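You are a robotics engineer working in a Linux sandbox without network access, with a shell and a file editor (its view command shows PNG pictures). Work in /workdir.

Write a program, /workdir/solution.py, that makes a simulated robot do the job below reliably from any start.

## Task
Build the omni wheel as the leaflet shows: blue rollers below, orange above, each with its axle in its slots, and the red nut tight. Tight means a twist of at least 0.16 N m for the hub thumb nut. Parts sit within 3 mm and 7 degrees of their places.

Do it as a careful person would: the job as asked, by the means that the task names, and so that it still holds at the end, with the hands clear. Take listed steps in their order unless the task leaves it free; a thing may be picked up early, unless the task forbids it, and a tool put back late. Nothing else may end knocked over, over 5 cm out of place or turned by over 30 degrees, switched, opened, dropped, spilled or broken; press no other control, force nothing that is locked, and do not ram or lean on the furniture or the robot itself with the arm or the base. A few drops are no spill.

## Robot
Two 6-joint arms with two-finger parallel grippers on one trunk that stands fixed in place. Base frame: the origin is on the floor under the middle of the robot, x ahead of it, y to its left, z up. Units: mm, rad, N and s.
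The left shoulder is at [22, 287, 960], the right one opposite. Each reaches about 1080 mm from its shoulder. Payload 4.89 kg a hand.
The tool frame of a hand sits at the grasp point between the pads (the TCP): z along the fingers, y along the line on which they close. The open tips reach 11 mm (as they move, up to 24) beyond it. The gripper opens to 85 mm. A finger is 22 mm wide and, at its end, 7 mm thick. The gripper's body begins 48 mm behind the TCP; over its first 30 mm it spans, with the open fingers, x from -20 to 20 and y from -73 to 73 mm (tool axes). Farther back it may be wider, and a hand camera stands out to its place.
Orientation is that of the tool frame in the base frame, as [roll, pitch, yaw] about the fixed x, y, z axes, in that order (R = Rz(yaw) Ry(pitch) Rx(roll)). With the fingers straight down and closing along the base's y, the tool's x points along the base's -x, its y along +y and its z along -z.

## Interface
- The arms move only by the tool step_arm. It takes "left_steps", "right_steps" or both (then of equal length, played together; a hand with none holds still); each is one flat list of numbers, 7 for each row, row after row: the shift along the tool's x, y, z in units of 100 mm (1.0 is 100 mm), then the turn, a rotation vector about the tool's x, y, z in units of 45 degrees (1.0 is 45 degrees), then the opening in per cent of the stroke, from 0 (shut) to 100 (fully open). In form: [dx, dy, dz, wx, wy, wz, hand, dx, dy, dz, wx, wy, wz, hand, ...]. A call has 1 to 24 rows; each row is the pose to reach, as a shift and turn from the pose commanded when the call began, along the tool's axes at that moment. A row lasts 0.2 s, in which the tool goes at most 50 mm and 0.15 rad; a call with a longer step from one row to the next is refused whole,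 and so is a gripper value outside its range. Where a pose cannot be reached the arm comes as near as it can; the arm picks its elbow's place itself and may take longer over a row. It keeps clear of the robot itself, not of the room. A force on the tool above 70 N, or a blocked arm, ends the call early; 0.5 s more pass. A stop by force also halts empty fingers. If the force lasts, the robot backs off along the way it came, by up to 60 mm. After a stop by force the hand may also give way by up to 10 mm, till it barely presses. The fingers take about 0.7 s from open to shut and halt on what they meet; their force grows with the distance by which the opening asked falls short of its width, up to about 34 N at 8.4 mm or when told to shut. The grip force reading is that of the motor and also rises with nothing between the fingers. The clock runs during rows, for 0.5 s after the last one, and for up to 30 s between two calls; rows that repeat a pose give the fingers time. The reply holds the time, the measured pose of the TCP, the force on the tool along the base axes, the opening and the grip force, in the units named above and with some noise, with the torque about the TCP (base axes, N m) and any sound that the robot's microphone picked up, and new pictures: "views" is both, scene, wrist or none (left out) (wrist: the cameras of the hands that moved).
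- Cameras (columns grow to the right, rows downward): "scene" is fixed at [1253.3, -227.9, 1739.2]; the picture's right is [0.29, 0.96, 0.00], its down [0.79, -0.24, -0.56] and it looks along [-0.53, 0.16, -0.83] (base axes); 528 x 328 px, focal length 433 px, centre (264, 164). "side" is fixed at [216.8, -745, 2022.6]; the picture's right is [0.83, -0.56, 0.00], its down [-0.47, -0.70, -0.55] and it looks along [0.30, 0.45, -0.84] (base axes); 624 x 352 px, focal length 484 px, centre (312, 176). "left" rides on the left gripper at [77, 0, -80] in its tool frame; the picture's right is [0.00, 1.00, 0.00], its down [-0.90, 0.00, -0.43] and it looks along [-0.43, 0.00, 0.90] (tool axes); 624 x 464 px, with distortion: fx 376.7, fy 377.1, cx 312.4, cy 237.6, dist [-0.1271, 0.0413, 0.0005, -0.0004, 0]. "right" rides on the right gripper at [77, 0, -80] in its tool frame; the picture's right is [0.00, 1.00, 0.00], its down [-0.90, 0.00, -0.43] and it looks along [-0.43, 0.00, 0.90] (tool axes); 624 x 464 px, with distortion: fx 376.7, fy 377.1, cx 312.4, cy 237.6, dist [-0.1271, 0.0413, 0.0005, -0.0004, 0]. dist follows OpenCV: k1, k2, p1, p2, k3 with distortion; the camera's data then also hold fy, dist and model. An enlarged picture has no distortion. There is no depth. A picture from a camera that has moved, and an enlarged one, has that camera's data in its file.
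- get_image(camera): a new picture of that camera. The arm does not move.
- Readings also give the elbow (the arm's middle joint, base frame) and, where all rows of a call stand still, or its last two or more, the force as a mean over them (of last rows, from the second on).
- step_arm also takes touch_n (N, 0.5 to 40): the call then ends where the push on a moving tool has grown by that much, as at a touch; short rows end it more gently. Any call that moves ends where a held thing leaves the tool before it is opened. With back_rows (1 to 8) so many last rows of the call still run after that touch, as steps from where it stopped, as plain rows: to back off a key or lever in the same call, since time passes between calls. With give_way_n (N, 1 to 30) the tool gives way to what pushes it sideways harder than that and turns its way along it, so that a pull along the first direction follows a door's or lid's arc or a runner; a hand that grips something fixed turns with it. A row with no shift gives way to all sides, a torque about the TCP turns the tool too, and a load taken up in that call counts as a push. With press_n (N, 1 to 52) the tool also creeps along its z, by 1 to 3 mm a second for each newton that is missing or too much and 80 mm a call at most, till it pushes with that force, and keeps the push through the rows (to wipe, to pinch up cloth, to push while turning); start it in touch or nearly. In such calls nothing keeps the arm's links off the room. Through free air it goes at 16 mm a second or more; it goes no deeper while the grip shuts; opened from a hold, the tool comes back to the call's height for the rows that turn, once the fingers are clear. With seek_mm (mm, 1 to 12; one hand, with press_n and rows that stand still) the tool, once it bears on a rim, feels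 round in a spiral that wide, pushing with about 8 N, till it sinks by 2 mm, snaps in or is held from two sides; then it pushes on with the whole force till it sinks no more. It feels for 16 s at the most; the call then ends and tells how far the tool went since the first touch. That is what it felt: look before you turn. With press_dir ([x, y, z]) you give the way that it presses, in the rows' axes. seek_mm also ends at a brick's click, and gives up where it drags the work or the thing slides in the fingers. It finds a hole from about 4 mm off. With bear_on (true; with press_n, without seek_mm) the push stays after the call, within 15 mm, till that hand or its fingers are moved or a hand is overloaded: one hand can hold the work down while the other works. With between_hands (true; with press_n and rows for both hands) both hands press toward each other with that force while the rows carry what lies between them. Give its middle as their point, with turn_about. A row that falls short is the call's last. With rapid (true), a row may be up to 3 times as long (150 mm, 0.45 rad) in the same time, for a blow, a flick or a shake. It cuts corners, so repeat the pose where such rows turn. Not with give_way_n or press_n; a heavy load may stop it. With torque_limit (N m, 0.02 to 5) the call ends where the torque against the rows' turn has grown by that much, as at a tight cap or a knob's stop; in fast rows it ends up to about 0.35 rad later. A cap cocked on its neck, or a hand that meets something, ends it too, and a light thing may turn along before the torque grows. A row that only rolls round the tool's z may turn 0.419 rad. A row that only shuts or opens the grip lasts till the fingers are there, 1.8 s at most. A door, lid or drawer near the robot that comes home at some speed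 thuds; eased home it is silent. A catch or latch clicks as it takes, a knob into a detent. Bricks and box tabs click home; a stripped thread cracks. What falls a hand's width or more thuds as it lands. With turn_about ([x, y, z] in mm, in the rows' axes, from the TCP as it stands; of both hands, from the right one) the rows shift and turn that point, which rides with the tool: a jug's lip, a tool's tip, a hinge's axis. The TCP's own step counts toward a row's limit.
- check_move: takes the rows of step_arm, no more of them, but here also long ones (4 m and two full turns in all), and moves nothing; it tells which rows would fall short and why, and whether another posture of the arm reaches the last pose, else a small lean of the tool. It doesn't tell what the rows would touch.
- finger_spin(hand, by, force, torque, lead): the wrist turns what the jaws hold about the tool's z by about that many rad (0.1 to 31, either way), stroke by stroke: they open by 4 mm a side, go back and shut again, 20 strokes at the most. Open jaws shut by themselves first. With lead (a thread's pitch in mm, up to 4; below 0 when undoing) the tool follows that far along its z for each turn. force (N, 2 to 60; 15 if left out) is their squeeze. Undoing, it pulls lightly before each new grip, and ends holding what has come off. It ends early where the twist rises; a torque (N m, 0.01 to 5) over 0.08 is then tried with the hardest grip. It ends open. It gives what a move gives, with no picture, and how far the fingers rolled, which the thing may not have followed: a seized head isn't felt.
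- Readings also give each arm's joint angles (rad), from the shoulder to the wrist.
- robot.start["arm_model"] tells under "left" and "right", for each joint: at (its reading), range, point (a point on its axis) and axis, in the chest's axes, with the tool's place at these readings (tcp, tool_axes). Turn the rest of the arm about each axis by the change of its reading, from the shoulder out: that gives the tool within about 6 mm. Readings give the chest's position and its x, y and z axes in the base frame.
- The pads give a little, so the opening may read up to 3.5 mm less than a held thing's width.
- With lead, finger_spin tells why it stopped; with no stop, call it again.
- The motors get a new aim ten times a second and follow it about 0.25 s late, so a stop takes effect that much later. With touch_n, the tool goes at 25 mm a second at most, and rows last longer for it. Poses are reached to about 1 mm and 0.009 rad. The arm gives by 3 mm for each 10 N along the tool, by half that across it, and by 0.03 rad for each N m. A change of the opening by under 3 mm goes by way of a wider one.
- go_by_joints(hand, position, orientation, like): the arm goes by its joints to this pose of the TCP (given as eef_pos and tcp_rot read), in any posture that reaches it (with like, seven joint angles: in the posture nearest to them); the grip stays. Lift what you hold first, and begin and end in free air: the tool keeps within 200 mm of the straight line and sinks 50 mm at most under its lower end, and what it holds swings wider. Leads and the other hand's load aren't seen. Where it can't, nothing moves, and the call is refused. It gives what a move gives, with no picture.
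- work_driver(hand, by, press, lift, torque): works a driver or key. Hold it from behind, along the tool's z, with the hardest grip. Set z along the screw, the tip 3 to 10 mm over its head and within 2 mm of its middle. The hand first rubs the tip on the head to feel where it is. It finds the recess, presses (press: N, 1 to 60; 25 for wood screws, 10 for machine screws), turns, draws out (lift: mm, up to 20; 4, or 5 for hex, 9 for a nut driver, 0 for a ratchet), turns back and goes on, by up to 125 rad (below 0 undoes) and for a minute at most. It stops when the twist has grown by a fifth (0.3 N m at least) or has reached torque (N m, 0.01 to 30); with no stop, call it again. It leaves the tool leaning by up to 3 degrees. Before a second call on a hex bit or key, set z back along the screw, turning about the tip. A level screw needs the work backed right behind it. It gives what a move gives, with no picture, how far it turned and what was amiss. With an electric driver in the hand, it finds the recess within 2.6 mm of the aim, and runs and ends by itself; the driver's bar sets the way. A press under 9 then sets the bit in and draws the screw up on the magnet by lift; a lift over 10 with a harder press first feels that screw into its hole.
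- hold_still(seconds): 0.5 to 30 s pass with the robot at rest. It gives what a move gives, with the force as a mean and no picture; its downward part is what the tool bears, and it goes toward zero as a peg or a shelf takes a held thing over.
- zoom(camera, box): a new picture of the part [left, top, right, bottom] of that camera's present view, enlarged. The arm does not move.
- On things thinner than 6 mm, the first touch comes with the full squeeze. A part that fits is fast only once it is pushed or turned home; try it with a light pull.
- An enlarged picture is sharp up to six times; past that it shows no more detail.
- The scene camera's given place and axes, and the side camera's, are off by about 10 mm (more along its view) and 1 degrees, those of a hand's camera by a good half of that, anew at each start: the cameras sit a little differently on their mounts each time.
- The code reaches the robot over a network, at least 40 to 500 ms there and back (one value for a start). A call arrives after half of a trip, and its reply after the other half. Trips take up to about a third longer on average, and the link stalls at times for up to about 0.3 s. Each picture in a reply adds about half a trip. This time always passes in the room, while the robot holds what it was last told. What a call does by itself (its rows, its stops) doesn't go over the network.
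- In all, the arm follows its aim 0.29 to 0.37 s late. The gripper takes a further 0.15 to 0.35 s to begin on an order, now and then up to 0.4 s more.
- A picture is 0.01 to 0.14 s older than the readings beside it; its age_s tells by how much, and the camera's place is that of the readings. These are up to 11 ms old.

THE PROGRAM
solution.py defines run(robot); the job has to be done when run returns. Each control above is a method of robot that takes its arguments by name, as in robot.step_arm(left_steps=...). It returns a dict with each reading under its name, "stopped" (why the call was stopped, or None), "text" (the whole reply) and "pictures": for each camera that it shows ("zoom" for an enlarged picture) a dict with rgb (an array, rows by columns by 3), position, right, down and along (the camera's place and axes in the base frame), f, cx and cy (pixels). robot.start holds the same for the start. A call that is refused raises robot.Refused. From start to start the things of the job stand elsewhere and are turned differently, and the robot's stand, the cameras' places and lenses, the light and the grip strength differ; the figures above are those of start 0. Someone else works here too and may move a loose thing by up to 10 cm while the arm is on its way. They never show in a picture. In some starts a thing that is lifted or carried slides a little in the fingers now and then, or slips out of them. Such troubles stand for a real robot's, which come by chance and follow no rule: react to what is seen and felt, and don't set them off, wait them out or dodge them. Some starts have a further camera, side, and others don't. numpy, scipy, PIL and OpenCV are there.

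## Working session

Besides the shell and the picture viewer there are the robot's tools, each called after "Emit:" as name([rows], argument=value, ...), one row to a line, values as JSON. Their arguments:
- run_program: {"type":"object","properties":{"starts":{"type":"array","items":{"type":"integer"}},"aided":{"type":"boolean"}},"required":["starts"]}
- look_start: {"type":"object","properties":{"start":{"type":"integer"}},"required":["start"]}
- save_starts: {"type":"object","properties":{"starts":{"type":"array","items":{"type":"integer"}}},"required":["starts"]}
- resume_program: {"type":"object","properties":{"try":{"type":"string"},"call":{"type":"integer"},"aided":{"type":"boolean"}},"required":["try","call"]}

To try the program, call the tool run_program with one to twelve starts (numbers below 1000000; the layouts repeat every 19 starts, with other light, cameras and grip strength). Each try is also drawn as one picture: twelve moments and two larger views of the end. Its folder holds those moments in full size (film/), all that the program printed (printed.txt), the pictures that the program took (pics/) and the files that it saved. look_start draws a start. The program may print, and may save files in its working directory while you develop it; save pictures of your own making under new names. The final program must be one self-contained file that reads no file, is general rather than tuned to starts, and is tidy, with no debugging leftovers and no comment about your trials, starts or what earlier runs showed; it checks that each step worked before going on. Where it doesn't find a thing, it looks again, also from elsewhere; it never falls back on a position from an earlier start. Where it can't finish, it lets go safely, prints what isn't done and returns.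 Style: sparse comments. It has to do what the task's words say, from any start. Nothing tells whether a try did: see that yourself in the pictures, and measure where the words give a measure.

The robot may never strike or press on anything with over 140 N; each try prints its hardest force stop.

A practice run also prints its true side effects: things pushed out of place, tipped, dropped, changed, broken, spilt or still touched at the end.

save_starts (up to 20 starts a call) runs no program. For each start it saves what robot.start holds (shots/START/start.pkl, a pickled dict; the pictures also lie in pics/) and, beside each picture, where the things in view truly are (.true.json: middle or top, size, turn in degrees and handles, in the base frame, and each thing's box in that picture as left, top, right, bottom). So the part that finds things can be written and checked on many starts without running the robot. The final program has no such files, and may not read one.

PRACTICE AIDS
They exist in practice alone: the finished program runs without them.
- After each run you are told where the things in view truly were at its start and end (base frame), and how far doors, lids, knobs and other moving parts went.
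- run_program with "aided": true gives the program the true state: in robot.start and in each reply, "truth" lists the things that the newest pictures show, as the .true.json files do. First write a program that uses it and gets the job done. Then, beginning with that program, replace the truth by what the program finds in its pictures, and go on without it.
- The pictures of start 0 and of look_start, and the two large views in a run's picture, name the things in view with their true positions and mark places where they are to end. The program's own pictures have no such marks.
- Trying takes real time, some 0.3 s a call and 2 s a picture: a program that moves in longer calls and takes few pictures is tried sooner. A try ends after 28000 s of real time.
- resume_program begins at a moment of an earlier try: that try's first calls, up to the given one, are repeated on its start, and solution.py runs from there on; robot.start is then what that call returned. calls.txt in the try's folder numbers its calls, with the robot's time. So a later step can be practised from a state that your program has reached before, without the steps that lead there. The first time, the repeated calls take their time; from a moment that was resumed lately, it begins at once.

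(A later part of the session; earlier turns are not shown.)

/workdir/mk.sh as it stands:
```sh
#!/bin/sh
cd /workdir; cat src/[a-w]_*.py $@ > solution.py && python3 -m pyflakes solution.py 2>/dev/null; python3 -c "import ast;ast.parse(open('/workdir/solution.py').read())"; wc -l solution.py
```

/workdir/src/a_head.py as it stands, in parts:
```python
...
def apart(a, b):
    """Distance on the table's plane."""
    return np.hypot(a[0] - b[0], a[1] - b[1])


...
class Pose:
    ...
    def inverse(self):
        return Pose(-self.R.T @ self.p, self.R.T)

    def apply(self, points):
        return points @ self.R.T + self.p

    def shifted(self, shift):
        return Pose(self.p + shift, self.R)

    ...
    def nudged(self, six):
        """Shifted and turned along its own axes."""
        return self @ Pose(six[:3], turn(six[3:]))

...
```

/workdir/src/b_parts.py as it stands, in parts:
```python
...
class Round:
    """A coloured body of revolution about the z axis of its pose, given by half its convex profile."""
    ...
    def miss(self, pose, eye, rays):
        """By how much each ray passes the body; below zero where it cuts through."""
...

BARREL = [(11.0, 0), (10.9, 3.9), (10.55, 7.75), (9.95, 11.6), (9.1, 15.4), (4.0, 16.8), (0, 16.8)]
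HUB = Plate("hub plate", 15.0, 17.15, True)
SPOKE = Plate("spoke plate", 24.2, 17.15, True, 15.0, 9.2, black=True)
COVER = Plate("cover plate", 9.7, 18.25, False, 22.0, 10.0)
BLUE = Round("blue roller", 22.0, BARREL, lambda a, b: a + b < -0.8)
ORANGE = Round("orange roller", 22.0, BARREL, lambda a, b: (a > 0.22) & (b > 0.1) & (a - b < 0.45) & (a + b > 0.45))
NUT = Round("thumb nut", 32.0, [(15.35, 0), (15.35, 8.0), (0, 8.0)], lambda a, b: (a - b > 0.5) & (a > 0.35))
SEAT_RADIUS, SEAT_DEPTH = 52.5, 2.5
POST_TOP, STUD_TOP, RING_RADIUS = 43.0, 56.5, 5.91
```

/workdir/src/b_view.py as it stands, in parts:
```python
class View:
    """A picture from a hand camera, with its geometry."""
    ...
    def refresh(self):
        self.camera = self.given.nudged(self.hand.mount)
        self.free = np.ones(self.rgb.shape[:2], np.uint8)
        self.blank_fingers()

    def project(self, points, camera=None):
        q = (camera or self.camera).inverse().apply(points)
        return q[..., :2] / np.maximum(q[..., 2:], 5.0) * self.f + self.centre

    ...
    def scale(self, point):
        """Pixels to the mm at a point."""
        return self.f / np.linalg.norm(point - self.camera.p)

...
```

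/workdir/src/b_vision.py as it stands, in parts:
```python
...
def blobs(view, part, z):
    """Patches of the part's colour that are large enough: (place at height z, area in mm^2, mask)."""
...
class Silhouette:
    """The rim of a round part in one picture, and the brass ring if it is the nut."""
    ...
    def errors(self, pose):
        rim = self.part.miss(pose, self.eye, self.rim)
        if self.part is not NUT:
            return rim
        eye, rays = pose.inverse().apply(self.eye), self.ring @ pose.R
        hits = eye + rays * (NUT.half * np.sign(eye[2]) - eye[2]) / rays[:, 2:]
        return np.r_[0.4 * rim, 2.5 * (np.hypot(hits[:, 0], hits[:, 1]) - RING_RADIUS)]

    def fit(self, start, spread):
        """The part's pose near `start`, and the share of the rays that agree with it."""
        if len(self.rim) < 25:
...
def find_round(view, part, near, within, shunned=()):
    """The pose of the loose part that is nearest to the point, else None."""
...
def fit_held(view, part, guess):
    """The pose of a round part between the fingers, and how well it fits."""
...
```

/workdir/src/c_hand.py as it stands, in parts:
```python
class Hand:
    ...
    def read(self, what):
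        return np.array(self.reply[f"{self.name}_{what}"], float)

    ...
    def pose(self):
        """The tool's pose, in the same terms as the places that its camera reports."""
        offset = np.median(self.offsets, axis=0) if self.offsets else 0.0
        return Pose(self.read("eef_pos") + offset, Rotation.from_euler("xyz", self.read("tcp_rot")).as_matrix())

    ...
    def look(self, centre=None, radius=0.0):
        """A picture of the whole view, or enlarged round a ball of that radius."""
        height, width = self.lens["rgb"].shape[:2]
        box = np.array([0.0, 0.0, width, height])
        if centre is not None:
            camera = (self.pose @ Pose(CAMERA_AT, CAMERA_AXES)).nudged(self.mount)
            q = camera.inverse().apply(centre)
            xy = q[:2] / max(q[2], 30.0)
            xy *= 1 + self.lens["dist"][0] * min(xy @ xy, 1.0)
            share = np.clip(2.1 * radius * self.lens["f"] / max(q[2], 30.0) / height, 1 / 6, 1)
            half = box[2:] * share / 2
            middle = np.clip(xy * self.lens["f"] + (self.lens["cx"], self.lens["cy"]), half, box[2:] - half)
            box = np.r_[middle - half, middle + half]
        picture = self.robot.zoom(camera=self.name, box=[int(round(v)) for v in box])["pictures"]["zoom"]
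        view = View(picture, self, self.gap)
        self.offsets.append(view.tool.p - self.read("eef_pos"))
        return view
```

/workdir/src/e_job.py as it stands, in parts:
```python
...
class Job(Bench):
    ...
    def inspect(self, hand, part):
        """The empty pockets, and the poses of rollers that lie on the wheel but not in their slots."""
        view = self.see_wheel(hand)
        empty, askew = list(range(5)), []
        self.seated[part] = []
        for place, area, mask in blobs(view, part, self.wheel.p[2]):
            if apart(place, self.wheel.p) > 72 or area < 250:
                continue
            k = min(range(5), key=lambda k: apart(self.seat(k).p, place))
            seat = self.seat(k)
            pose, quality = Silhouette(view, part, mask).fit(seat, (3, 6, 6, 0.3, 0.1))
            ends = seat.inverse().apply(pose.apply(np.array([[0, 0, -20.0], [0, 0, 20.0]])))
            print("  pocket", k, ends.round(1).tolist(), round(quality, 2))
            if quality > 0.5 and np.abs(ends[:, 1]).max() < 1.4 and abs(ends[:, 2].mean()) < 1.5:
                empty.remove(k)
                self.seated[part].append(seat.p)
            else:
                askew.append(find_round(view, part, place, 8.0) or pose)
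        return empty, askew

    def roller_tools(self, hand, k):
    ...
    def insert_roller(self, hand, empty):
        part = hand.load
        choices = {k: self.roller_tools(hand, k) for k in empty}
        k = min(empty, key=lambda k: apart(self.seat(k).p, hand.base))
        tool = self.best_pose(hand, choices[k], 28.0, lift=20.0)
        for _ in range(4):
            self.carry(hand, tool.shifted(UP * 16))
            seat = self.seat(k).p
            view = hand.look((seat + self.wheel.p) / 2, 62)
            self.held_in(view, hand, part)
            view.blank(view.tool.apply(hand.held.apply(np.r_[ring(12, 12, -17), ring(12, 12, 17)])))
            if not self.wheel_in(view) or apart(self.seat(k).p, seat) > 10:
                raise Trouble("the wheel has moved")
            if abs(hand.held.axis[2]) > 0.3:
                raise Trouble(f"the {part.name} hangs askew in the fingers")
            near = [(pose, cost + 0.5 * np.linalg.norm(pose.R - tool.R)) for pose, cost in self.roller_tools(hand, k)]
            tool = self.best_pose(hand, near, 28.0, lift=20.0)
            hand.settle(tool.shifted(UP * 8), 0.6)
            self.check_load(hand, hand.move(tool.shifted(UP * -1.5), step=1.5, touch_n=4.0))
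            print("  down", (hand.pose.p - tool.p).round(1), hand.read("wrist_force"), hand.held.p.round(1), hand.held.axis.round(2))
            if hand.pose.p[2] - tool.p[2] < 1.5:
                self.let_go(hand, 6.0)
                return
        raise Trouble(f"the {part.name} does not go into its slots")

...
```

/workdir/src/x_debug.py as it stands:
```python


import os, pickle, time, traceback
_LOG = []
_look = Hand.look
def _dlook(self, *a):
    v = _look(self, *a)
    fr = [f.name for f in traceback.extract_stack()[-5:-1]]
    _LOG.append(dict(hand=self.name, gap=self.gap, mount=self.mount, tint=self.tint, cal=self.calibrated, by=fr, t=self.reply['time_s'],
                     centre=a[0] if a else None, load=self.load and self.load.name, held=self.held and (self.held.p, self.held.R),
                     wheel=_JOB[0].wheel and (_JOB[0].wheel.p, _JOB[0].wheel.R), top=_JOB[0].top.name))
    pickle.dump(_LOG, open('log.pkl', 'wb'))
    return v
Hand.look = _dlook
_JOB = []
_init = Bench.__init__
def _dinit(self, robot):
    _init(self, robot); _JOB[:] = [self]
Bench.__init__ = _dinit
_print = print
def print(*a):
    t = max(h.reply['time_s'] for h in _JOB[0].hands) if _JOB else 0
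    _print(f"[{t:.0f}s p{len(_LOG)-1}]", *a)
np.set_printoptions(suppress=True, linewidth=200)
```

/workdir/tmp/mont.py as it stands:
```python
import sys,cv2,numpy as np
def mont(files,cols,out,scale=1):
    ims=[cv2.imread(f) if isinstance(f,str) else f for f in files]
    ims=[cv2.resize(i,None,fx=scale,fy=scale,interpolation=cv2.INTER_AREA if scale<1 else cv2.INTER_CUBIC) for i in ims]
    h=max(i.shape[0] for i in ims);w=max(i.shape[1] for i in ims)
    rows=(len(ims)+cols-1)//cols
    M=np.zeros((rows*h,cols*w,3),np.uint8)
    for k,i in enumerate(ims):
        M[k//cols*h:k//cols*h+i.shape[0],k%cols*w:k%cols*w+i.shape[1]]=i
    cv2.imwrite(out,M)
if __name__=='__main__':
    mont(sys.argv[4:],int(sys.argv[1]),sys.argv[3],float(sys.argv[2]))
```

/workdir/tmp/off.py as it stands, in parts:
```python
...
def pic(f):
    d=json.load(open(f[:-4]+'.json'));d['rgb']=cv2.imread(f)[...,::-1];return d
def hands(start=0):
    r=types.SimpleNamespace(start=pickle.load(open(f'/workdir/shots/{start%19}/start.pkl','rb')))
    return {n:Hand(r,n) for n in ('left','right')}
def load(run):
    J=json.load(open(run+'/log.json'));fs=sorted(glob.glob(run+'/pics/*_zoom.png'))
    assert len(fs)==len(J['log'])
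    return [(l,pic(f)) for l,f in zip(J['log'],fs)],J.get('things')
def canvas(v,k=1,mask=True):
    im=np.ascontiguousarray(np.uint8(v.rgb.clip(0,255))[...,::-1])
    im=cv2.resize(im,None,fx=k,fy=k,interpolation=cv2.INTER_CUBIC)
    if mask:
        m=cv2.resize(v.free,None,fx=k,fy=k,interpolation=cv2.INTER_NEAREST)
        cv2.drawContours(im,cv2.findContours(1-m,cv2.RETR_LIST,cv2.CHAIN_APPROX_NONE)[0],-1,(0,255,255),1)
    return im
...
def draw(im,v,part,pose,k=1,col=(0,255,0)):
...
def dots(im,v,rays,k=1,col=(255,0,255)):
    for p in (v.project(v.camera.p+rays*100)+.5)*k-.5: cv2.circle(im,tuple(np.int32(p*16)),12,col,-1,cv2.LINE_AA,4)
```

```bash
cd /workdir; head -32 runs/006_start4/printed.txt; head -c 1500 runs/006_start4/calls.txt; cat >> tmp/off.py <<'EOF'
PARTS={p.name:p for p in (HUB,SPOKE,COVER,BLUE,ORANGE,NUT)}
class Run:
    def __init__(s,run):
        s.dir=run if '/' in run else glob.glob(f'/workdir/runs/{run}*')[0]
        s.log=pickle.load(open(s.dir+'/log.pkl','rb'));s.fs=sorted(glob.glob(s.dir+'/pics/*_zoom.png'))
    def view(s,i):
        l=s.log[i];h=hands()[l['hand']];h.mount,h.tint,h.calibrated=l['mount'],l['tint'],l['cal']
        v=View(pic(s.fs[i]),h,l['gap']);v.l=l
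        v.wheel=l['wheel'] and Pose(*l['wheel']);v.held=l['held'] and Pose(*l['held']);v.load=PARTS.get(l['load']);v.top=PARTS[l['top']]
        return v
    def show(s,ids,cols=3,k=1,out='tmp/m1.png',over=True):
        ims=[]
        for i in ids:
            v=s.view(i);im=canvas(v,k,over)
            nx=s.log[min(i+1,len(s.log)-1)]
            if over and nx['wheel']: draw(im,v,PARTS[nx['top']],Pose(*nx['wheel']),k)
            if over and v.load and nx['held']: draw(im,v,v.load,v.tool@Pose(*nx['held']),k,(255,0,255))
            cv2.putText(im,f"{i} {v.l['by'][-1]} {v.l['by'][-2]}",(4,14),0,.5,(255,255,255),1);ims.append(im)
        mont(ims,cols,out)
EOF
cat > show.py <<'EOF'
import sys;sys.path.insert(0,'/workdir/tmp')
from off import *
a=sys.argv[1:];over=True;cols=3;k=1
if '-n' in a: a.remove('-n');over=False
for x in list(a):
    if x.startswith('k='): k=float(x[2:]);a.remove(x)
    if x.startswith('c='): cols=int(x[2:]);a.remove(x)
Run(a[0]).show([int(i) for i in a[1:]],cols,k,over=over)
EOF
python3 show.py 006 15 16 17 44 47 49
```

```text
[86s p15]   down [-0.4 -0.1  2.5] [ 0.4 -0.1  1. ] [-0.6  0.1 17.2] [-1.   -0.01  0.09]
[93s p16]   down [ 0.4 -0.1  6. ] [ 0.3 -0.2 -0.3] [-0.5  0.2 17.1] [-1.   -0.01  0.09]
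[100s p17]   down [ 0.1 -0.5  6. ] [0.3 0.  0.6] [-0.   0.2 16.4] [-0.99 -0.01  0.12]
[107s p18]   down [ 0.  -0.1  7.7] [-0.2  0.7 -0.1] [ 0.5  0.3 15.7] [-0.98 -0.02  0.19]
[107s p18] trying again: the blue roller does not go into its slots
[142s p22]   down [-0.1  0.3  1.5] [ 0.6 -0.3  1.3] [-0.8  0.1 17. ] [-1.   -0.01  0.07]
[150s p23]   pocket 1 [[-1.6, 0.4, -20.2], [-1.1, 0.4, 19.8]] 0.83
[175s p26]   down [ 0.6 -1.1  7.2] [-0.1  0.2 -0.1] [ 1.1  0.2 17.9] [-1.   -0.03  0.08]
[181s p27]   down [0.4 0.7 2.7] [-1.1 -1.4 -0.4] [ 0.8  0.1 18.4] [-1.   -0.03  0.07]
[190s p28]   down [-0.3 -0.5  2.5] [ 0.7  0.4 -0.9] [ 0.9  0.2 18.2] [-1.   -0.03  0.07]
[199s p29]   down [ 0.4 -0.3  4. ] [ 0.4 -0.2 -0.8] [ 1.2  0.2 17.6] [-0.99 -0.03  0.1 ]
[199s p29] trying again: the blue roller does not go into its slots
[214s p30]   pocket 1 [[0.6, 0.3, -20.1], [-2.5, 0.7, 19.8]] 0.82
[234s p33]   down [-1.1  0.5  2.8] [ 0.8 -0.4 -0.1] [ 0.8  0.1 17.4] [ 1.    0.   -0.07]
[243s p34]   down [-0.2  0.4  3.2] [ 0.3 -0.8  0.3] [ 1.   0.1 17.2] [ 1.    0.   -0.08]
[251s p35]   down [ 0.  -0.4  6. ] [ 0.3 -0.5  0.7] [ 0.8  0.  17.3] [ 1.    0.   -0.08]
[259s p36]   down [-0.   0.4  2.7] [ 0.8 -0.6 -0.8] [ 1.   0.1 17.1] [ 1.    0.   -0.09]
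[259s p36] trying again: the blue roller does not go into its slots
[274s p37]   pocket 1 [[-1.2, 0.5, -20.2], [-1.5, 0.5, 19.8]] 0.86
[294s p40]   down [0.5 0.4 3. ] [ 0.4 -0.6 -0.6] [ 0.6  0.2 17.1] [-1.   -0.03  0.02]
[300s p41]   down [-0.1 -0.2  2.6] [ 0.3 -0.2 -0.1] [ 0.4  0.2 17.2] [-1.   -0.03  0.02]
[307s p42]   down [0.1 0.  2.4] [0.1 0.  0.4] [ 0.4  0.2 17.2] [-1.   -0.03  0.01]
[315s p43]   down [ 0.4 -0.   1.8] [-0.1 -0.3  0.6] [ 0.3  0.2 17.5] [-1.   -0.02  0.02]
[315s p43] trying again: the blue roller does not go into its slots
[330s p44]   pocket 1 [[-1.5, 0.5, -20.2], [-1.3, 0.5, 19.8]] 0.83
[349s p47]   down [0.5 0.3 3.6] [ 0.1 -0.1  0.2] [ 0.5  0.2 15.6] [-1.   -0.02  0.08]
[355s p48]   down [ 0.  -0.3  3.9] [-1.   0.1  0.3] [ 0.7  0.1 15.3] [-1.   -0.02  0.08]
[361s p49]   down [-0.3  0.4 10.3] [-0.1  0.8  1.5] [ 1.1  0.2 14.7] [-0.99 -0.02  0.11]
[366s p50]   down [ 0.   0.2 10.5] [ 1.  -0.6  0.5] [ 1.2  0.2 14.6] [-0.99 -0.02  0.11]
[366s p50] trying again: the blue roller does not go into its slots
[381s p51]   pocket 1 [[-2.3, 0.6, -20.2], [-0.8, 0.4, 19.7]] 0.85
[400s p54]   down [0.7 0.  2.5] [-0.8 -0.4  0.9] [ 1.1  0.1 16.7] [-1.   -0.02  0.05]
1 2.0 s step_arm
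2 3.7 s step_arm
3 3.9 s zoom
4 6.1 s step_arm
5 6.3 s zoom
6 9.1 s step_arm
7 11.2 s step_arm
8 11.4 s zoom
9 13.6 s step_arm
10 13.8 s zoom
11 17.9 s step_arm
12 22.0 s step_arm
13 22.3 s zoom
14 26.5 s step_arm
15 26.7 s zoom
16 29.2 s step_arm
17 29.5 s zoom
18 33.1 s step_arm
19 33.3 s zoom
20 37.5 s step_arm
21 40.5 s step_arm
22 40.7 s zoom
23 44.9 s step_arm
24 45.1 s zoom
25 47.5 s step_arm
26 47.7 s zoom
27 51.2 s step_arm
28 51.4 s zoom
29 60.1 s step_arm
30 60.3 s zoom
31 63.8 s step_arm
32 66.4 s step_arm
33 66.6 s zoom
34 71.0 s step_arm
35 71.2 s zoom
36 73.4 s step_arm
37 75.5 s step_arm
38 77.4 s step_arm
39 80.7 s step_arm
40 80.9 s zoom
41 82.5 s step_arm
42 83.7 s step_arm
43 85.8 s step_arm
44 88.0 s step_arm
45 88.2 s zoom
46 90.1 s step_arm
47 91.3 s step_arm
48 93.0 s step_arm
49 95.3 s step_arm
50 95.5 s zoom
51 97.4 s step_arm
52 98.7 s step_arm
53 100.3 s step_arm
54 102.6 s step_arm
55 102.8 s zoom
56 104.5 s step_arm
57 105.7 s step_arm
58 107.2 s step_arm
59 108.7 s step_arm
60 112.0 s step_arm
61 113.7 s step_arm
62 115.4 s step_arm
63 117.0 s step_arm
64 119.3 s step_arm
65 122.6 s step_arm
66 122.8 s zoom
67 124.8 s step_arm
68 125.0 s zoom
69 128.4 s step_arm
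70 128.6 s zoom
71 130.3 s step_arm
72 132.4 s step_arm
73 134.0 s step_arm
74 137.5 s step_arm
75 137.7 s zoom
76 139.4 s step_arm
77 141.6 s step_arm
78 143.2 s step_arm
79 144.9 s step_arm
80 147.2 s step_arm
81 150.3 s step_arm
82 150.5 s zoom
83 154.1 s step_arm
84 
```

View /workdir/tmp/m1.png

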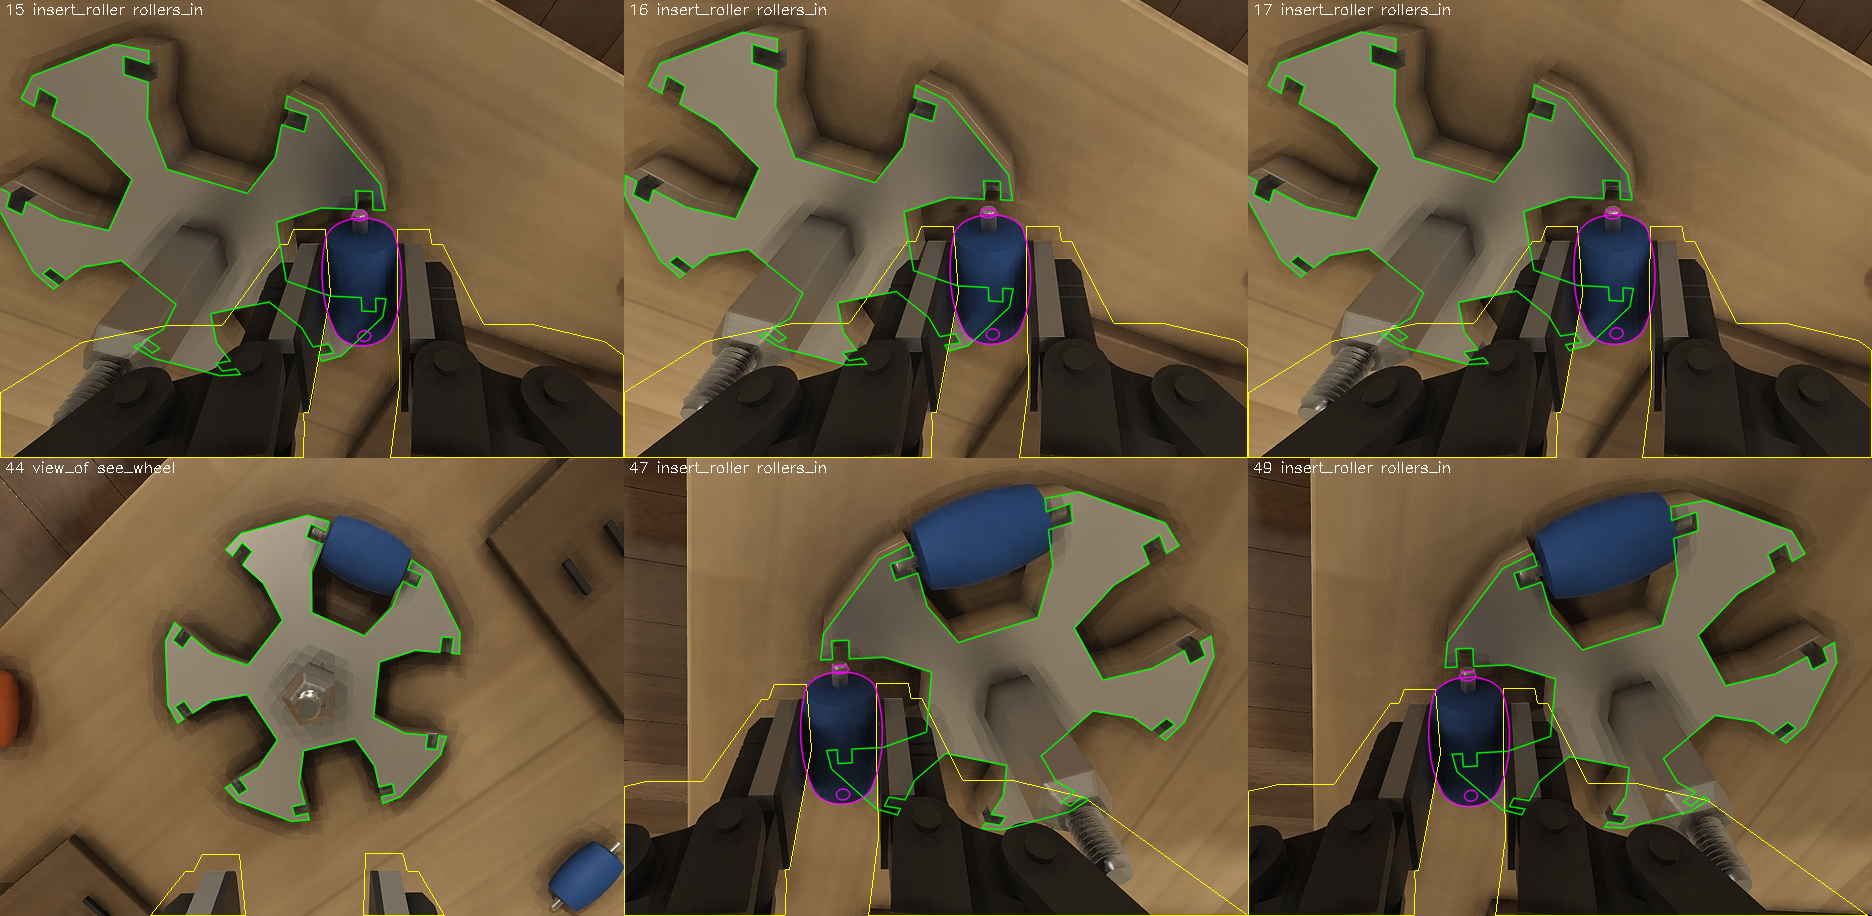

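```bash
cd /workdir; cat > tmp/t6.py <<'EOF'
from off import *
R=Run('006');ims=[]
for i in range(len(R.log)):
    l=R.log[i]
    if l['by'][-1]!='insert_roller' or i+1==len(R.log): continue
    v=R.view(i);g0=v.gap;v.gap=22.6;v.refresh()
    old=Pose(*R.log[i+1]['held'])
    p,q=fit_held(v,BLUE,v.tool@v.held);h=v.tool.inverse()@p
    if i in(15,16,17,18,22,26,27,47,48,49,50,54,68): print(i,g0,old.p,old.axis,'new',h.p,h.axis,round(q,2))
    if i in (15,22,47,68):
        im=canvas(v,4);draw(im,v,BLUE,p,4);u=np.int32(v.project(p.p)*4);dots(im,v,Silhouette(v,BLUE,min(blobs(v,BLUE,p.p[2]),key=lambda b:apart(b[0],p.p))[2]).rim,4)
        ims.append(im[u[1]-380:u[1]+330,u[0]-230:u[0]+230])
mont(ims,4,'tmp/m1.png')
EOF
python3 tmp/t6.py
```

```text
15 22.1 [-0.56  0.13 17.22] [-1.   -0.01  0.09] new [-0.8   0.08 17.57] [-1.   -0.    0.08] 0.7
16 22.1 [-0.53  0.17 17.14] [-1.   -0.01  0.09] new [-0.44  0.16 17.02] [-1.  -0.   0.1] 0.81
17 21.7 [-0.04  0.25 16.42] [-0.99 -0.01  0.12] new [ 0.47  0.26 15.69] [-0.99 -0.01  0.14] 0.8
18 21.7 [ 0.47  0.26 15.7 ] [-0.98 -0.02  0.19] new [ 1.1  0.3 14.8] [-0.98 -0.02  0.21] 0.78
22 21.5 [-0.76  0.11 17.05] [-1.   -0.01  0.07] new [-0.82  0.06 17.13] [-1.   -0.01  0.06] 0.74
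26 21.4 [ 1.1   0.2  17.85] [-1.   -0.03  0.08] new [ 0.32  0.12 19.05] [-1.   -0.03  0.03] 0.77
27 21.4 [ 0.75  0.15 18.36] [-1.   -0.03  0.07] new [ 0.52  0.09 18.73] [-1.   -0.03  0.05] 0.58
47 21.1 [ 0.54  0.15 15.62] [-1.   -0.02  0.08] new [ 0.32  0.02 15.96] [-1.   -0.01  0.07] 0.67
48 21.1 [ 0.74  0.11 15.31] [-1.   -0.02  0.08] new [-0.16 -0.03 16.64] [-1.   -0.01  0.03] 0.62
49 21.1 [ 1.15  0.16 14.73] [-0.99 -0.02  0.11] new [ 0.68  0.02 15.4 ] [-1.   -0.01  0.09] 0.74
50 21.1 [ 1.22  0.15 14.63] [-0.99 -0.02  0.11] new [ 1.07  0.09 14.84] [-0.99 -0.01  0.1 ] 0.7
54 21.4 [ 1.09  0.07 16.7 ] [-1.   -0.02  0.05] new [ 1.05  0.02 16.74] [-1.   -0.01  0.05] 0.75
68 21.4 [-0.35  0.29 15.69] [-1.   -0.02  0.02] new [-0.04  0.29 15.22] [-1.   -0.02  0.04] 0.74
```

View /workdir/tmp/m1.png

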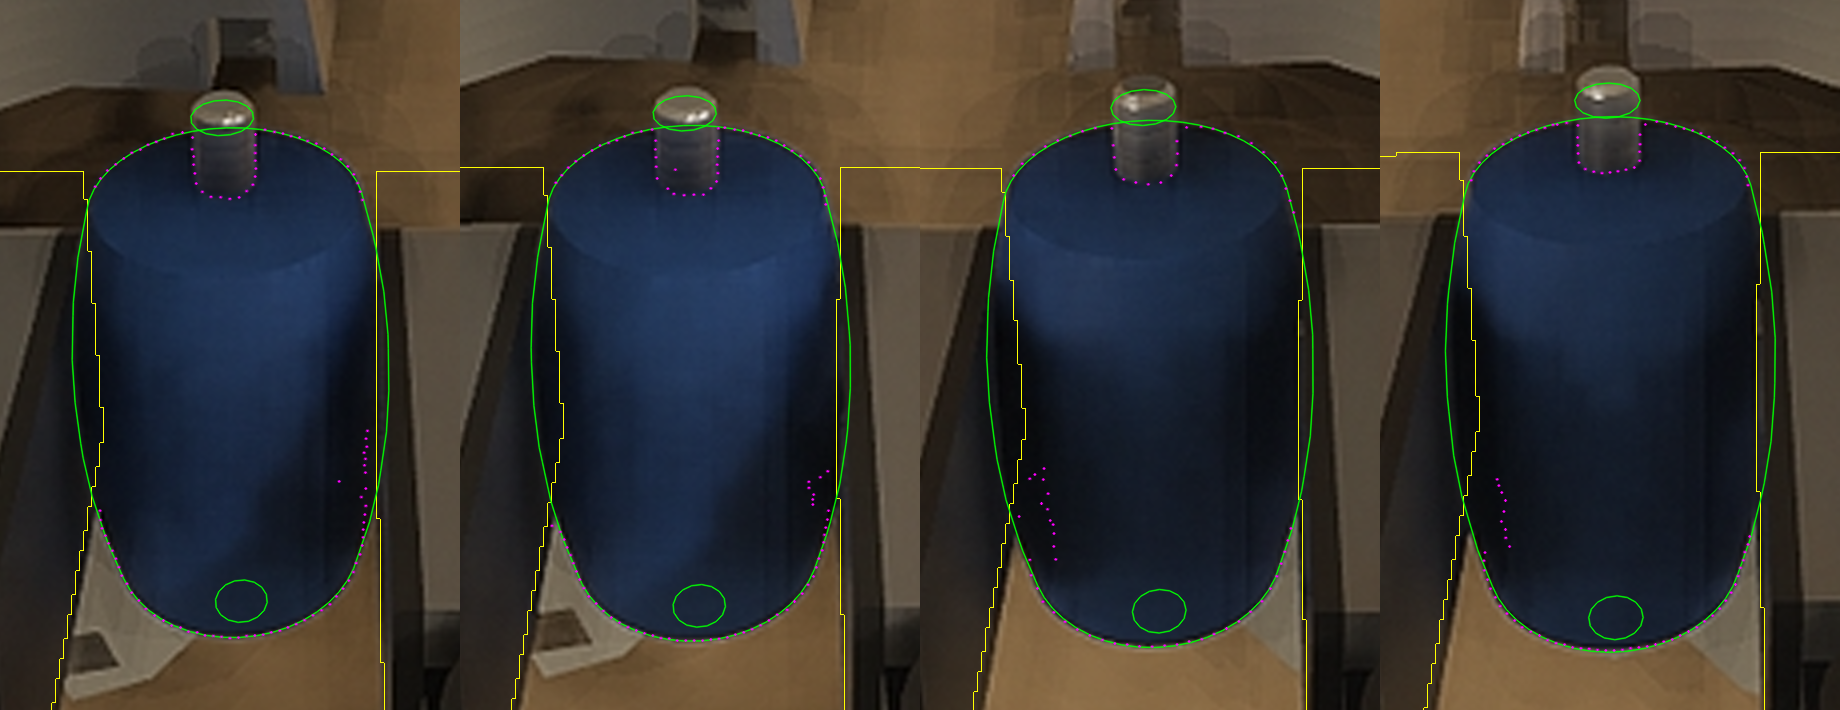

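```bash
cd /workdir; cat > ed.py <<'EOF'
def sub(f,a,b,c=1):
    f='/workdir/src/'+f;s=open(f).read();assert a in s,(f,a);open(f,'w').write(s.replace(a,b) if c==0 else s.replace(a,b,c))
def between(f,a,b,new):
    f='/workdir/src/'+f;s=open(f).read();i=s.index(a);j=s.index(b,i+1) if b else len(s);open(f,'w').write(s[:i]+new+s[j:])
EOF
python3 - <<'EOF'
from ed import *
sub('b_vision.py','''        if self.part is not NUT:
            return rim
        eye, rays = pose.inverse().apply(self.eye), self.ring @ pose.R
''','''        eye, rays = pose.inverse().apply(self.eye), self.ring @ pose.R
        if self.part is not NUT:
            end = pose.shifted(pose.axis * np.sign(eye[2]) * (self.part.half + AXLE_END.half))
            notch = AXLE_END.miss(end, self.eye, self.rim)
            return np.where(np.abs(notch) < np.abs(rim), notch, rim)
''')
sub('b_parts.py','''NUT = Round''','''AXLE_END = Round("axle end", 4.0, [(2.0, 0), (2.0, 2.85), (0, 2.85)], None)
NUT = Round''')
EOF
sed -i 's/v.gap=22.6/v.gap=23.4/' tmp/t6.py; python3 tmp/t6.py
```

```text
15 22.1 [-0.56  0.13 17.22] [-1.   -0.01  0.09] new [-1.72 -0.03 18.97] [-1.   -0.    0.02] 0.87
16 22.1 [-0.53  0.17 17.14] [-1.   -0.01  0.09] new [-1.5   0.05 18.64] [-1.   -0.    0.03] 1.0
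17 21.7 [-0.04  0.25 16.42] [-0.99 -0.01  0.12] new [-1.71  0.03 18.91] [-1.   -0.    0.02] 0.95
18 21.7 [ 0.47  0.26 15.7 ] [-0.98 -0.02  0.19] new [-1.92 -0.02 19.15] [-1.   -0.02  0.07] 0.88
22 21.5 [-0.76  0.11 17.05] [-1.   -0.01  0.07] new [-1.58 -0.01 18.3 ] [-1.   -0.01  0.01] 0.9
26 21.4 [ 1.1   0.2  17.85] [-1.   -0.03  0.08] new [-0.54  0.01 20.48] [-1.   -0.02 -0.05] 0.81
27 21.4 [ 0.75  0.15 18.36] [-1.   -0.03  0.07] new [-0.71 -0.04 20.72] [-1.   -0.02 -0.05] 0.65
47 21.1 [ 0.54  0.15 15.62] [-1.   -0.02  0.08] new [-0.98 -0.11 18.  ] [-1.   -0.   -0.03] 0.75
48 21.1 [ 0.74  0.11 15.31] [-1.   -0.02  0.08] new [-1.21 -0.15 18.28] [-1.   -0.   -0.05] 0.73
49 21.1 [ 1.15  0.16 14.73] [-0.99 -0.02  0.11] new [-1.17 -0.13 18.24] [-1.   -0.   -0.04] 0.85
50 21.1 [ 1.22  0.15 14.63] [-0.99 -0.02  0.11] new [-1.17 -0.14 18.24] [-1.   -0.   -0.05] 0.78
54 21.4 [ 1.09  0.07 16.7 ] [-1.   -0.02  0.05] new [-0.29 -0.1  18.89] [-1.   -0.01 -0.06] 0.9
68 21.4 [-0.35  0.29 15.69] [-1.   -0.02  0.02] new [-1.62  0.1  17.7 ] [-1.   -0.01 -0.09] 0.89
```

View /workdir/tmp/m1.png

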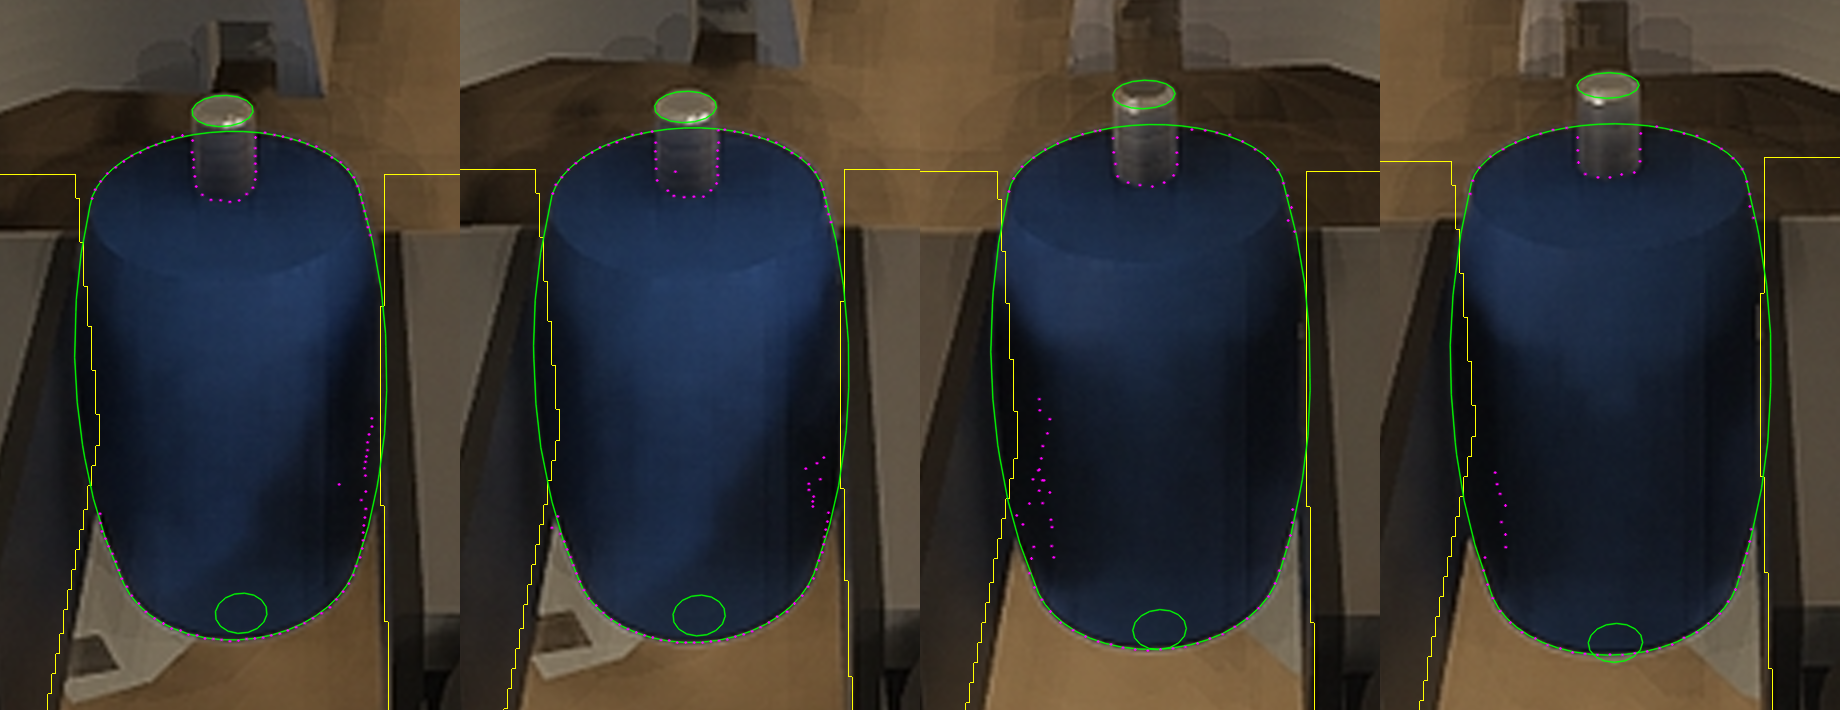

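```bash
cd /workdir; cat > tmp/t7.py <<'EOF'
from off import *
R=Run('006');P=pickle.load(open('runs/003_start0/P.pkl','rb'));C=pickle.load(open('tmp/cal005.pkl','rb'))
G=[]
def sil(v,part,near):
    b=min([b for b in blobs(v,part,near[2]) if b[1]>250],key=lambda b:apart(b[0],near));s=Silhouette(v,part,b[2]);s.px=1/v.scale(near);return s
h=hands()['left'];h.mount,h.tint=C['runs/005_start0','left'][:2];h.calibrated=True
V=[View(P[k],h,85) for k in ('Lrol0','Lrol1','Lrol2')];c=np.array([650,139,751.])
G.append(([sil(v,BLUE,c) for v in V],find_round(V[0],BLUE,c,20),C['runs/005_start0','left'][2][2]-4))
for i,l in enumerate(R.log):
    if l['by'][-1]=='pick' and R.log[i-1]['by'][-2]=='locate':
        V=[R.view(i-1),R.view(i)];c=l['centre'];z=l['wheel'][0][2]-4+(8 if c[2]>755 else 0)
        G.append(([sil(v,BLUE,c) for v in V],find_round(V[1],BLUE,c,20),z))
for run in sorted(glob.glob('runs/005*')):
    L,T=load(run);H=hands()
    for l,p in L:
        if 'roller' in l['tag']:
            h=H[l['hand']];h.mount,h.tint=C[run,h.name][:2];h.calibrated=True;v=View(p,h,85)
            c=min([np.array(t['centre'],float) for t in T if t['name']==l['tag']],key=lambda c:np.linalg.norm(v.project(c)-[312,230]))
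            part=PARTS[l['tag']];G.append(([sil(v,part,c)],find_round(v,part,c,20),C[run,h.name][2][2]-4+(8 if c[2]>755 else 0)))
print(len(G))
def model(q):
    prof=[(q[0],0),(q[1],3.9),(q[2],7.75),(q[3],11.6),(q[4],q[5]),(q[6],q[7]),(0,q[7])]
    return Round('r',22,prof,None)
def errs(part,q,s,pose):
    rim=part.miss(pose,s.eye,s.rim)+q[8]*s.px;e=pose.inverse().apply(s.eye)
    n=AXLE_END.miss(pose.shifted(pose.axis*np.sign(e[2])*(q[9]+2.85)),s.eye,s.rim)-q[8]*s.px
    return np.where(abs(n)<abs(rim),n,rim)
q0=np.array([11,10.9,10.55,9.95,9.1,15.4,4,16.8,0,16.8])
def res(x):
    q=q0+x[:10];part=model(q);out=[x[:10]*.02]
    for k,(ss,p,z) in enumerate(G):
        pose=p.nudged(np.r_[x[10+5*k:15+5*k],0])
        out+=[errs(part,q,s,pose) for s in ss]+[[(pose.p[2]-z)*.25]]
    return np.concatenate(out)
from scipy.sparse import lil_matrix
x=np.zeros(10+5*len(G));n=len(res(x));J=lil_matrix((n,len(x)));J[:,:10]=1;o=10
for k,(ss,p,z) in enumerate(G):
    m=sum(len(s.rim) for s in ss)+1;J[o:o+m,10+5*k:15+5*k]=1;o+=m
f=least_squares(res,x,jac_sparsity=J,loss='cauchy',f_scale=.12,x_scale='jac',max_nfev=40,diff_step=None)
q=q0+f.x[:10];print(q)
for k,(ss,p,z) in enumerate(G):
    pose=p.nudged(np.r_[f.x[10+5*k:15+5*k],0]);print(len(ss),ss[0].part.name,round(pose.p[2]-z,2),round(p.p[2]-z,2),pose.axis,[np.median(abs(errs(model(q),q,s,pose))).round(3) for s in ss])
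EOF
time python3 tmp/t7.py
```

```text
23
[11.01 11.   10.55  9.85  8.96 15.23  4.33 16.52 -0.08 16.51]
3 blue roller 0.37 0.24 [-0.07  0.99  0.11] [np.float64(0.407), np.float64(0.052), np.float64(0.102)]
2 blue roller 1.54 1.33 [ 0.63  0.77 -0.1 ] [np.float64(0.033), np.float64(0.049)]
2 blue roller 0.09 -1.07 [ 0.87  0.48 -0.1 ] [np.float64(0.351), np.float64(0.053)]
2 blue roller 0.53 -0.06 [0.55 0.83 0.04] [np.float64(0.042), np.float64(0.048)]
2 blue roller -0.25 -0.02 [-0.17  0.98 -0.08] [np.float64(0.059), np.float64(0.111)]
2 blue roller 0.29 -0.19 [-0.19  0.98 -0.08] [np.float64(0.118), np.float64(0.074)]
2 blue roller 0.19 0.52 [ 0.21 -0.98  0.05] [np.float64(0.031), np.float64(0.031)]
2 blue roller 0.46 0.35 [-0.22  0.97 -0.07] [np.float64(0.071), np.float64(0.072)]
2 blue roller -0.04 0.05 [-0.21  0.98 -0.05] [np.float64(0.038), np.float64(0.029)]
2 blue roller 0.27 0.19 [-0.19  0.98 -0.1 ] [np.float64(0.065), np.float64(0.024)]
2 blue roller 0.39 -0.19 [ 0.27 -0.96  0.04] [np.float64(0.093), np.float64(0.037)]
1 blue roller 0.03 -1.1 [ 0.95 -0.31  0.11] [np.float64(0.023)]
1 orange roller -0.73 -1.55 [ 0.99 -0.1  -0.1 ] [np.float64(0.035)]
1 blue roller -0.01 -1.1 [0.95 0.28 0.11] [np.float64(0.025)]
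1 orange roller -0.84 -1.26 [ 0.37  0.92 -0.11] [np.float64(0.056)]
1 blue roller -0.46 -1.36 [0.24 0.97 0.09] [np.float64(0.027)]
1 orange roller -0.3 -1.23 [ 0.88  0.47 -0.05] [np.float64(0.027)]
1 blue roller -0.68 -1.14 [ 0.17  0.98 -0.1 ] [np.float64(0.042)]
1 orange roller -0.4 -1.45 [0.74 0.66 0.09] [np.float64(0.031)]
1 blue roller 0.23 -0.84 [ 0.86 -0.5   0.11] [np.float64(0.023)]
1 orange roller -0.45 -1.47 [0.87 0.49 0.1 ] [np.float64(0.023)]
1 blue roller -0.87 -1.55 [ 0.84  0.53 -0.11] [np.float64(0.049)]
1 orange roller -0.32 -1.02 [ 0.55 -0.83 -0.11] [np.float64(0.036)]
real	1m50.334s
user	1m46.596s
sys	0m0.582s
```

```bash
cd /workdir; python3 - <<'EOF'
from ed import *
between('b_parts.py','BARREL =','HUB =','BARREL = [(11.0, 0), (10.95, 3.9), (10.55, 7.75), (9.87, 11.6), (8.98, 15.25), (4.2, 16.52), (0, 16.52)]\n')
sub('b_parts.py','(2.0, 2.85), (0, 2.85)','(2.0, 3.0), (0, 3.0)')
sub('b_parts.py','52.5, 2.5','52.5, 3.0')
sub('c_hand.py','view = View(picture, self, self.gap)','view = View(picture, self, self.gap + 2.3 * (self.opening == 0))')
EOF
python3 tmp/t6.py
```

```text
15 22.1 [-0.56  0.13 17.22] [-1.   -0.01  0.09] new [-0.97  0.05 18.05] [-1.    0.    0.01] 0.86
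16 22.1 [-0.53  0.17 17.14] [-1.   -0.01  0.09] new [-0.9   0.11 17.94] [-1.   -0.    0.01] 1.0
17 21.7 [-0.04  0.25 16.42] [-0.99 -0.01  0.12] new [-1.06  0.09 18.14] [-1.   -0.    0.01] 0.95
18 21.7 [ 0.47  0.26 15.7 ] [-0.98 -0.02  0.19] new [-1.37  0.04 18.51] [-1.   -0.02  0.05] 0.87
22 21.5 [-0.76  0.11 17.05] [-1.   -0.01  0.07] new [-0.97  0.05 17.59] [-1.   -0.01 -0.  ] 0.9
26 21.4 [ 1.1   0.2  17.85] [-1.   -0.03  0.08] new [ 0.11  0.06 19.7 ] [-1.   -0.02 -0.06] 0.81
27 21.4 [ 0.75  0.15 18.36] [-1.   -0.03  0.07] new [ 0.07  0.04 19.73] [-1.   -0.02 -0.06] 0.65
47 21.1 [ 0.54  0.15 15.62] [-1.   -0.02  0.08] new [-0.33 -0.06 17.22] [-1.   -0.   -0.05] 0.74
48 21.1 [ 0.74  0.11 15.31] [-1.   -0.02  0.08] new [-0.46 -0.07 17.38] [-1.   -0.   -0.06] 0.72
49 21.1 [ 1.15  0.16 14.73] [-0.99 -0.02  0.11] new [-0.47 -0.07 17.41] [-1.   -0.   -0.06] 0.84
50 21.1 [ 1.22  0.15 14.63] [-0.99 -0.02  0.11] new [-0.51 -0.07 17.46] [-1.   -0.   -0.06] 0.77
54 21.4 [ 1.09  0.07 16.7 ] [-1.   -0.02  0.05] new [ 0.48 -0.04 17.94] [-1.   -0.01 -0.06] 0.88
68 21.4 [-0.35  0.29 15.69] [-1.   -0.02  0.02] new [-0.9   0.16 16.85] [-0.99 -0.01 -0.1 ] 0.89
```

```bash
cd /workdir; python3 - <<'EOF'
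from ed import *
sub('e_job.py','step=1.5, touch_n=4.0))','step=1.5, touch_n=8.0))')
sub('e_job.py','tool.p[2] < 1.5:','tool.p[2] < 2.5:')
sub('e_job.py','''            print("  pocket", k, ends.round(1).tolist(), round(quality, 2))
''','''            notes.append(f"{k}:{ends[0, 1]:.1f}/{ends[1, 1]:.1f}/{ends[:, 2].mean():.1f}/z{ends[0, 0]:.1f},{ends[1, 0]:.1f}/q{quality:.2f}")
''')
sub('e_job.py','''        self.seated[part] = []
''','''        self.seated[part] = []
        notes = []
''')
sub('e_job.py','''        return empty, askew
''','''        print("  pockets", *notes)
        return empty, askew
''')
EOF
./mk.sh src/x_debug.py
```

```text
1277 solution.py
```

Emit:
run_program(starts=[4])

```text
start 4: the program ran to its end; ended at 729 s after 376 calls; force stops 0; side effects: omni orange2 is still touched; picture: runs/007_start4/film.png
truly, at the start (base frame, mm): hub plate middle [649.0, -37.0, 776.0], turned -99.0 degrees; black spoke plate middle [821.0, 136.0, 764.0], turned -2.0 degrees; cover plate middle [813.0, -280.0, 758.0], turned -93.0 degrees; blue roller middle [815.0, 386.0, 751.0], turned -17.0 degrees; blue roller middle [819.0, 290.0, 759.0], turned -33.0 degrees; blue roller middle [762.0, -477.0, 751.0], turned -119.0 degrees; blue roller middle [702.0, -534.0, 751.0], turned 77.0 degrees; blue roller middle [580.0, 181.0, 751.0], turned 143.0 degrees; orange roller middle [570.0, -156.0, 751.0], turned -137.0 degrees; orange roller middle [705.0, 194.0, 759.0], turned 152.0 degrees; orange roller middle [576.0, 102.0, 751.0], turned -90.0 degrees; orange roller middle [563.0, -218.0, 751.0], turned -166.0 degrees; orange roller middle [865.0, -136.0, 751.0], turned -43.0 degrees; hub thumb nut middle [571.0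, -392.0, 748.0], turned 151.0 degrees; omni cover board middle [748.0, -310.0, 746.0], turned -90.0 degrees; omni spoke board middle [751.0, 188.0, 746.0], turned -85.0 degrees
truly, at the end (base frame, mm): hub plate middle [651.0, -35.0, 776.0], turned -99.0 degrees; black spoke plate middle [651.0, -36.0, 771.0], turned -27.0 degrees; cover plate middle [813.0, -280.0, 758.0], turned -93.0 degrees; blue roller middle [688.0, 1.0, 752.0], turned -135.0 degrees; blue roller middle [599.0, -44.0, 752.0], turned -171.0 degrees; blue roller middle [643.0, -88.0, 752.0], turned -99.0 degrees; blue roller middle [698.0, -60.0, 752.0], turned 153.0 degrees; blue roller middle [627.0, 10.0, 752.0], turned 117.0 degrees; orange roller middle [614.0, -73.0, 775.0], turned -135.0 degrees; orange roller middle [705.0, 194.0, 759.0], turned 152.0 degrees; orange roller middle [605.0, -10.0, 791.0], turned 153.0 degrees; orange roller middle [563.0, -218.0, 751.0], turned -166.0 degrees; orange roller middle [865.0, -136.0, 751.0], turned -43.0 degrees; hub thumb nut middle [571.0, -392.0, 748.0], turned 151.0 degrees; omni spoke board middle [751.0, 188.0, 746.0], turned -85.0 degrees; omni cover board middle [748.0, -310.0, 746.0], turned -90.0 degrees
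7  1.4  1.7] [-0.2  0.2 17.5] [-1.   -0.02 -0.06]
[221s p31]   pockets 2:0.1/0.1/-0.5/z1.2,-0.8/q0.82 3:0.2/0.5/-0.1/z1.0,-0.8/q0.90 1:-0.4/-0.2/0.5/z-0.2,-0.8/q0.92
[250s p34]   down [ 0.2 -0.2 -0.3] [-0.3  0.4  2.2] [-0.3 -0.3 15.8] [-0.99 -0.1  -0.09]
[258s p35]   pockets 1:-0.4/-0.4/0.6/z0.2,-0.3/q0.88 2:0.2/0.1/-0.4/z0.1,0.2/q0.90 0:0.8/-0.2/-0.2/z-0.7,1.4/q0.87 3:0.3/0.5/-0.1/z1.0,-0.4/q0.82
[285s p38]   down [0.4 0.4 5.1] [-0.6  0.7  0.2] [-3.2  0.3 20.4] [-0.99 -0.03 -0.11]
[294s p39]   down [ 0.1 -0.3  4.4] [-0.2 -0.2  0.5] [-4.4  0.3 21.9] [-0.99 -0.05 -0.09]
[302s p40]   down [0.  0.1 3.9] [0.1 1.  0.9] [-5.   0.2 22.5] [-0.99 -0.05 -0.09]
[309s p41]   down [0.5 1.1 4. ] [1.4 1.3 0. ] [-4.6  0.2 22.2] [-0.99 -0.06 -0.09]
[309s p41] trying again: the blue roller does not go into its slots
[323s p42]   pockets 2:0.0/0.1/-0.5/z0.7,-0.8/q0.84 3:0.2/0.5/-0.1/z0.7,-0.4/q0.92 1:-0.4/-0.3/0.5/z-0.4,-0.6/q0.89 0:1.1/0.6/-0.3/z-1.4,-1.3/q0.81
[347s p45]   down [ 0.1 -0.2 -0.9] [-0.8  0.5  2. ] [ 0.7  0.5 19.1] [-1.   -0.01  0.02]
[354s p46]   pockets 2:0.1/0.0/-0.5/z1.1,-0.6/q0.84 3:0.2/0.5/-0.0/z0.5,-0.5/q0.89 1:-0.3/-0.2/0.5/z-0.7,-0.9/q0.89 4:0.2/-0.4/-0.7/z0.2,0.3/q0.90 0:1.1/0.7/-0.3/z-1.4,-1.6/q0.84
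[390s p50]   down [-0.1  0.4 -0.6] [0.9 0.2 0.9] [-0.5 -0.1 25.5] [ 0.004 -0.003 -1.   ]
[395s p51]   plate [ 0.34  0.36 23.54] 35.6 [ 0.001 -0.002  1.   ]
[397s p52]   pockets
[418s p55] trying again: the orange roller has shifted in the fingers
[434s p56]   pockets
[452s p59] trying again: the orange roller has shifted in the fingers
[468s p60]   pockets
[484s p63] trying again: the orange roller has shifted in the fingers
[501s p64]   pockets
[517s p67] trying again: the orange roller has shifted in the fingers
[534s p68]   pockets
[554s p71]   down [0.9 0.8 0.5] [-1.6 -0.7  6.7] [ 0.5  0.5 17.4] [-1.   -0.02  0.01]
[564s p72]   pockets 3:0.5/0.4/0.3/z-0.5,0.6/q0.93
[585s p75] trying again: the orange roller has shifted in the fingers
[602s p76]   pockets 3:0.5/0.5/0.3/z0.2,0.4/q0.87
[621s p79] trying again: the orange roller has shifted in the fingers
[639s p80]   pockets 3:0.3/0.5/0.2/z0.7,0.4/q0.84
[657s p83] trying again: the orange roller has shifted in the fingers
[674s p84]   pockets 3:0.4/0.5/0.2/z0.6,0.6/q0.82
[692s p87] trying again: the orange roller has shifted in the fingers
[710s p88]   pockets 3:0.4/0.6/0.2/z0.7,0.2/q0.88
[728s p91] trying again: the orange roller has shifted in the fingers
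[728s p91] not done: too many attempts failed
```

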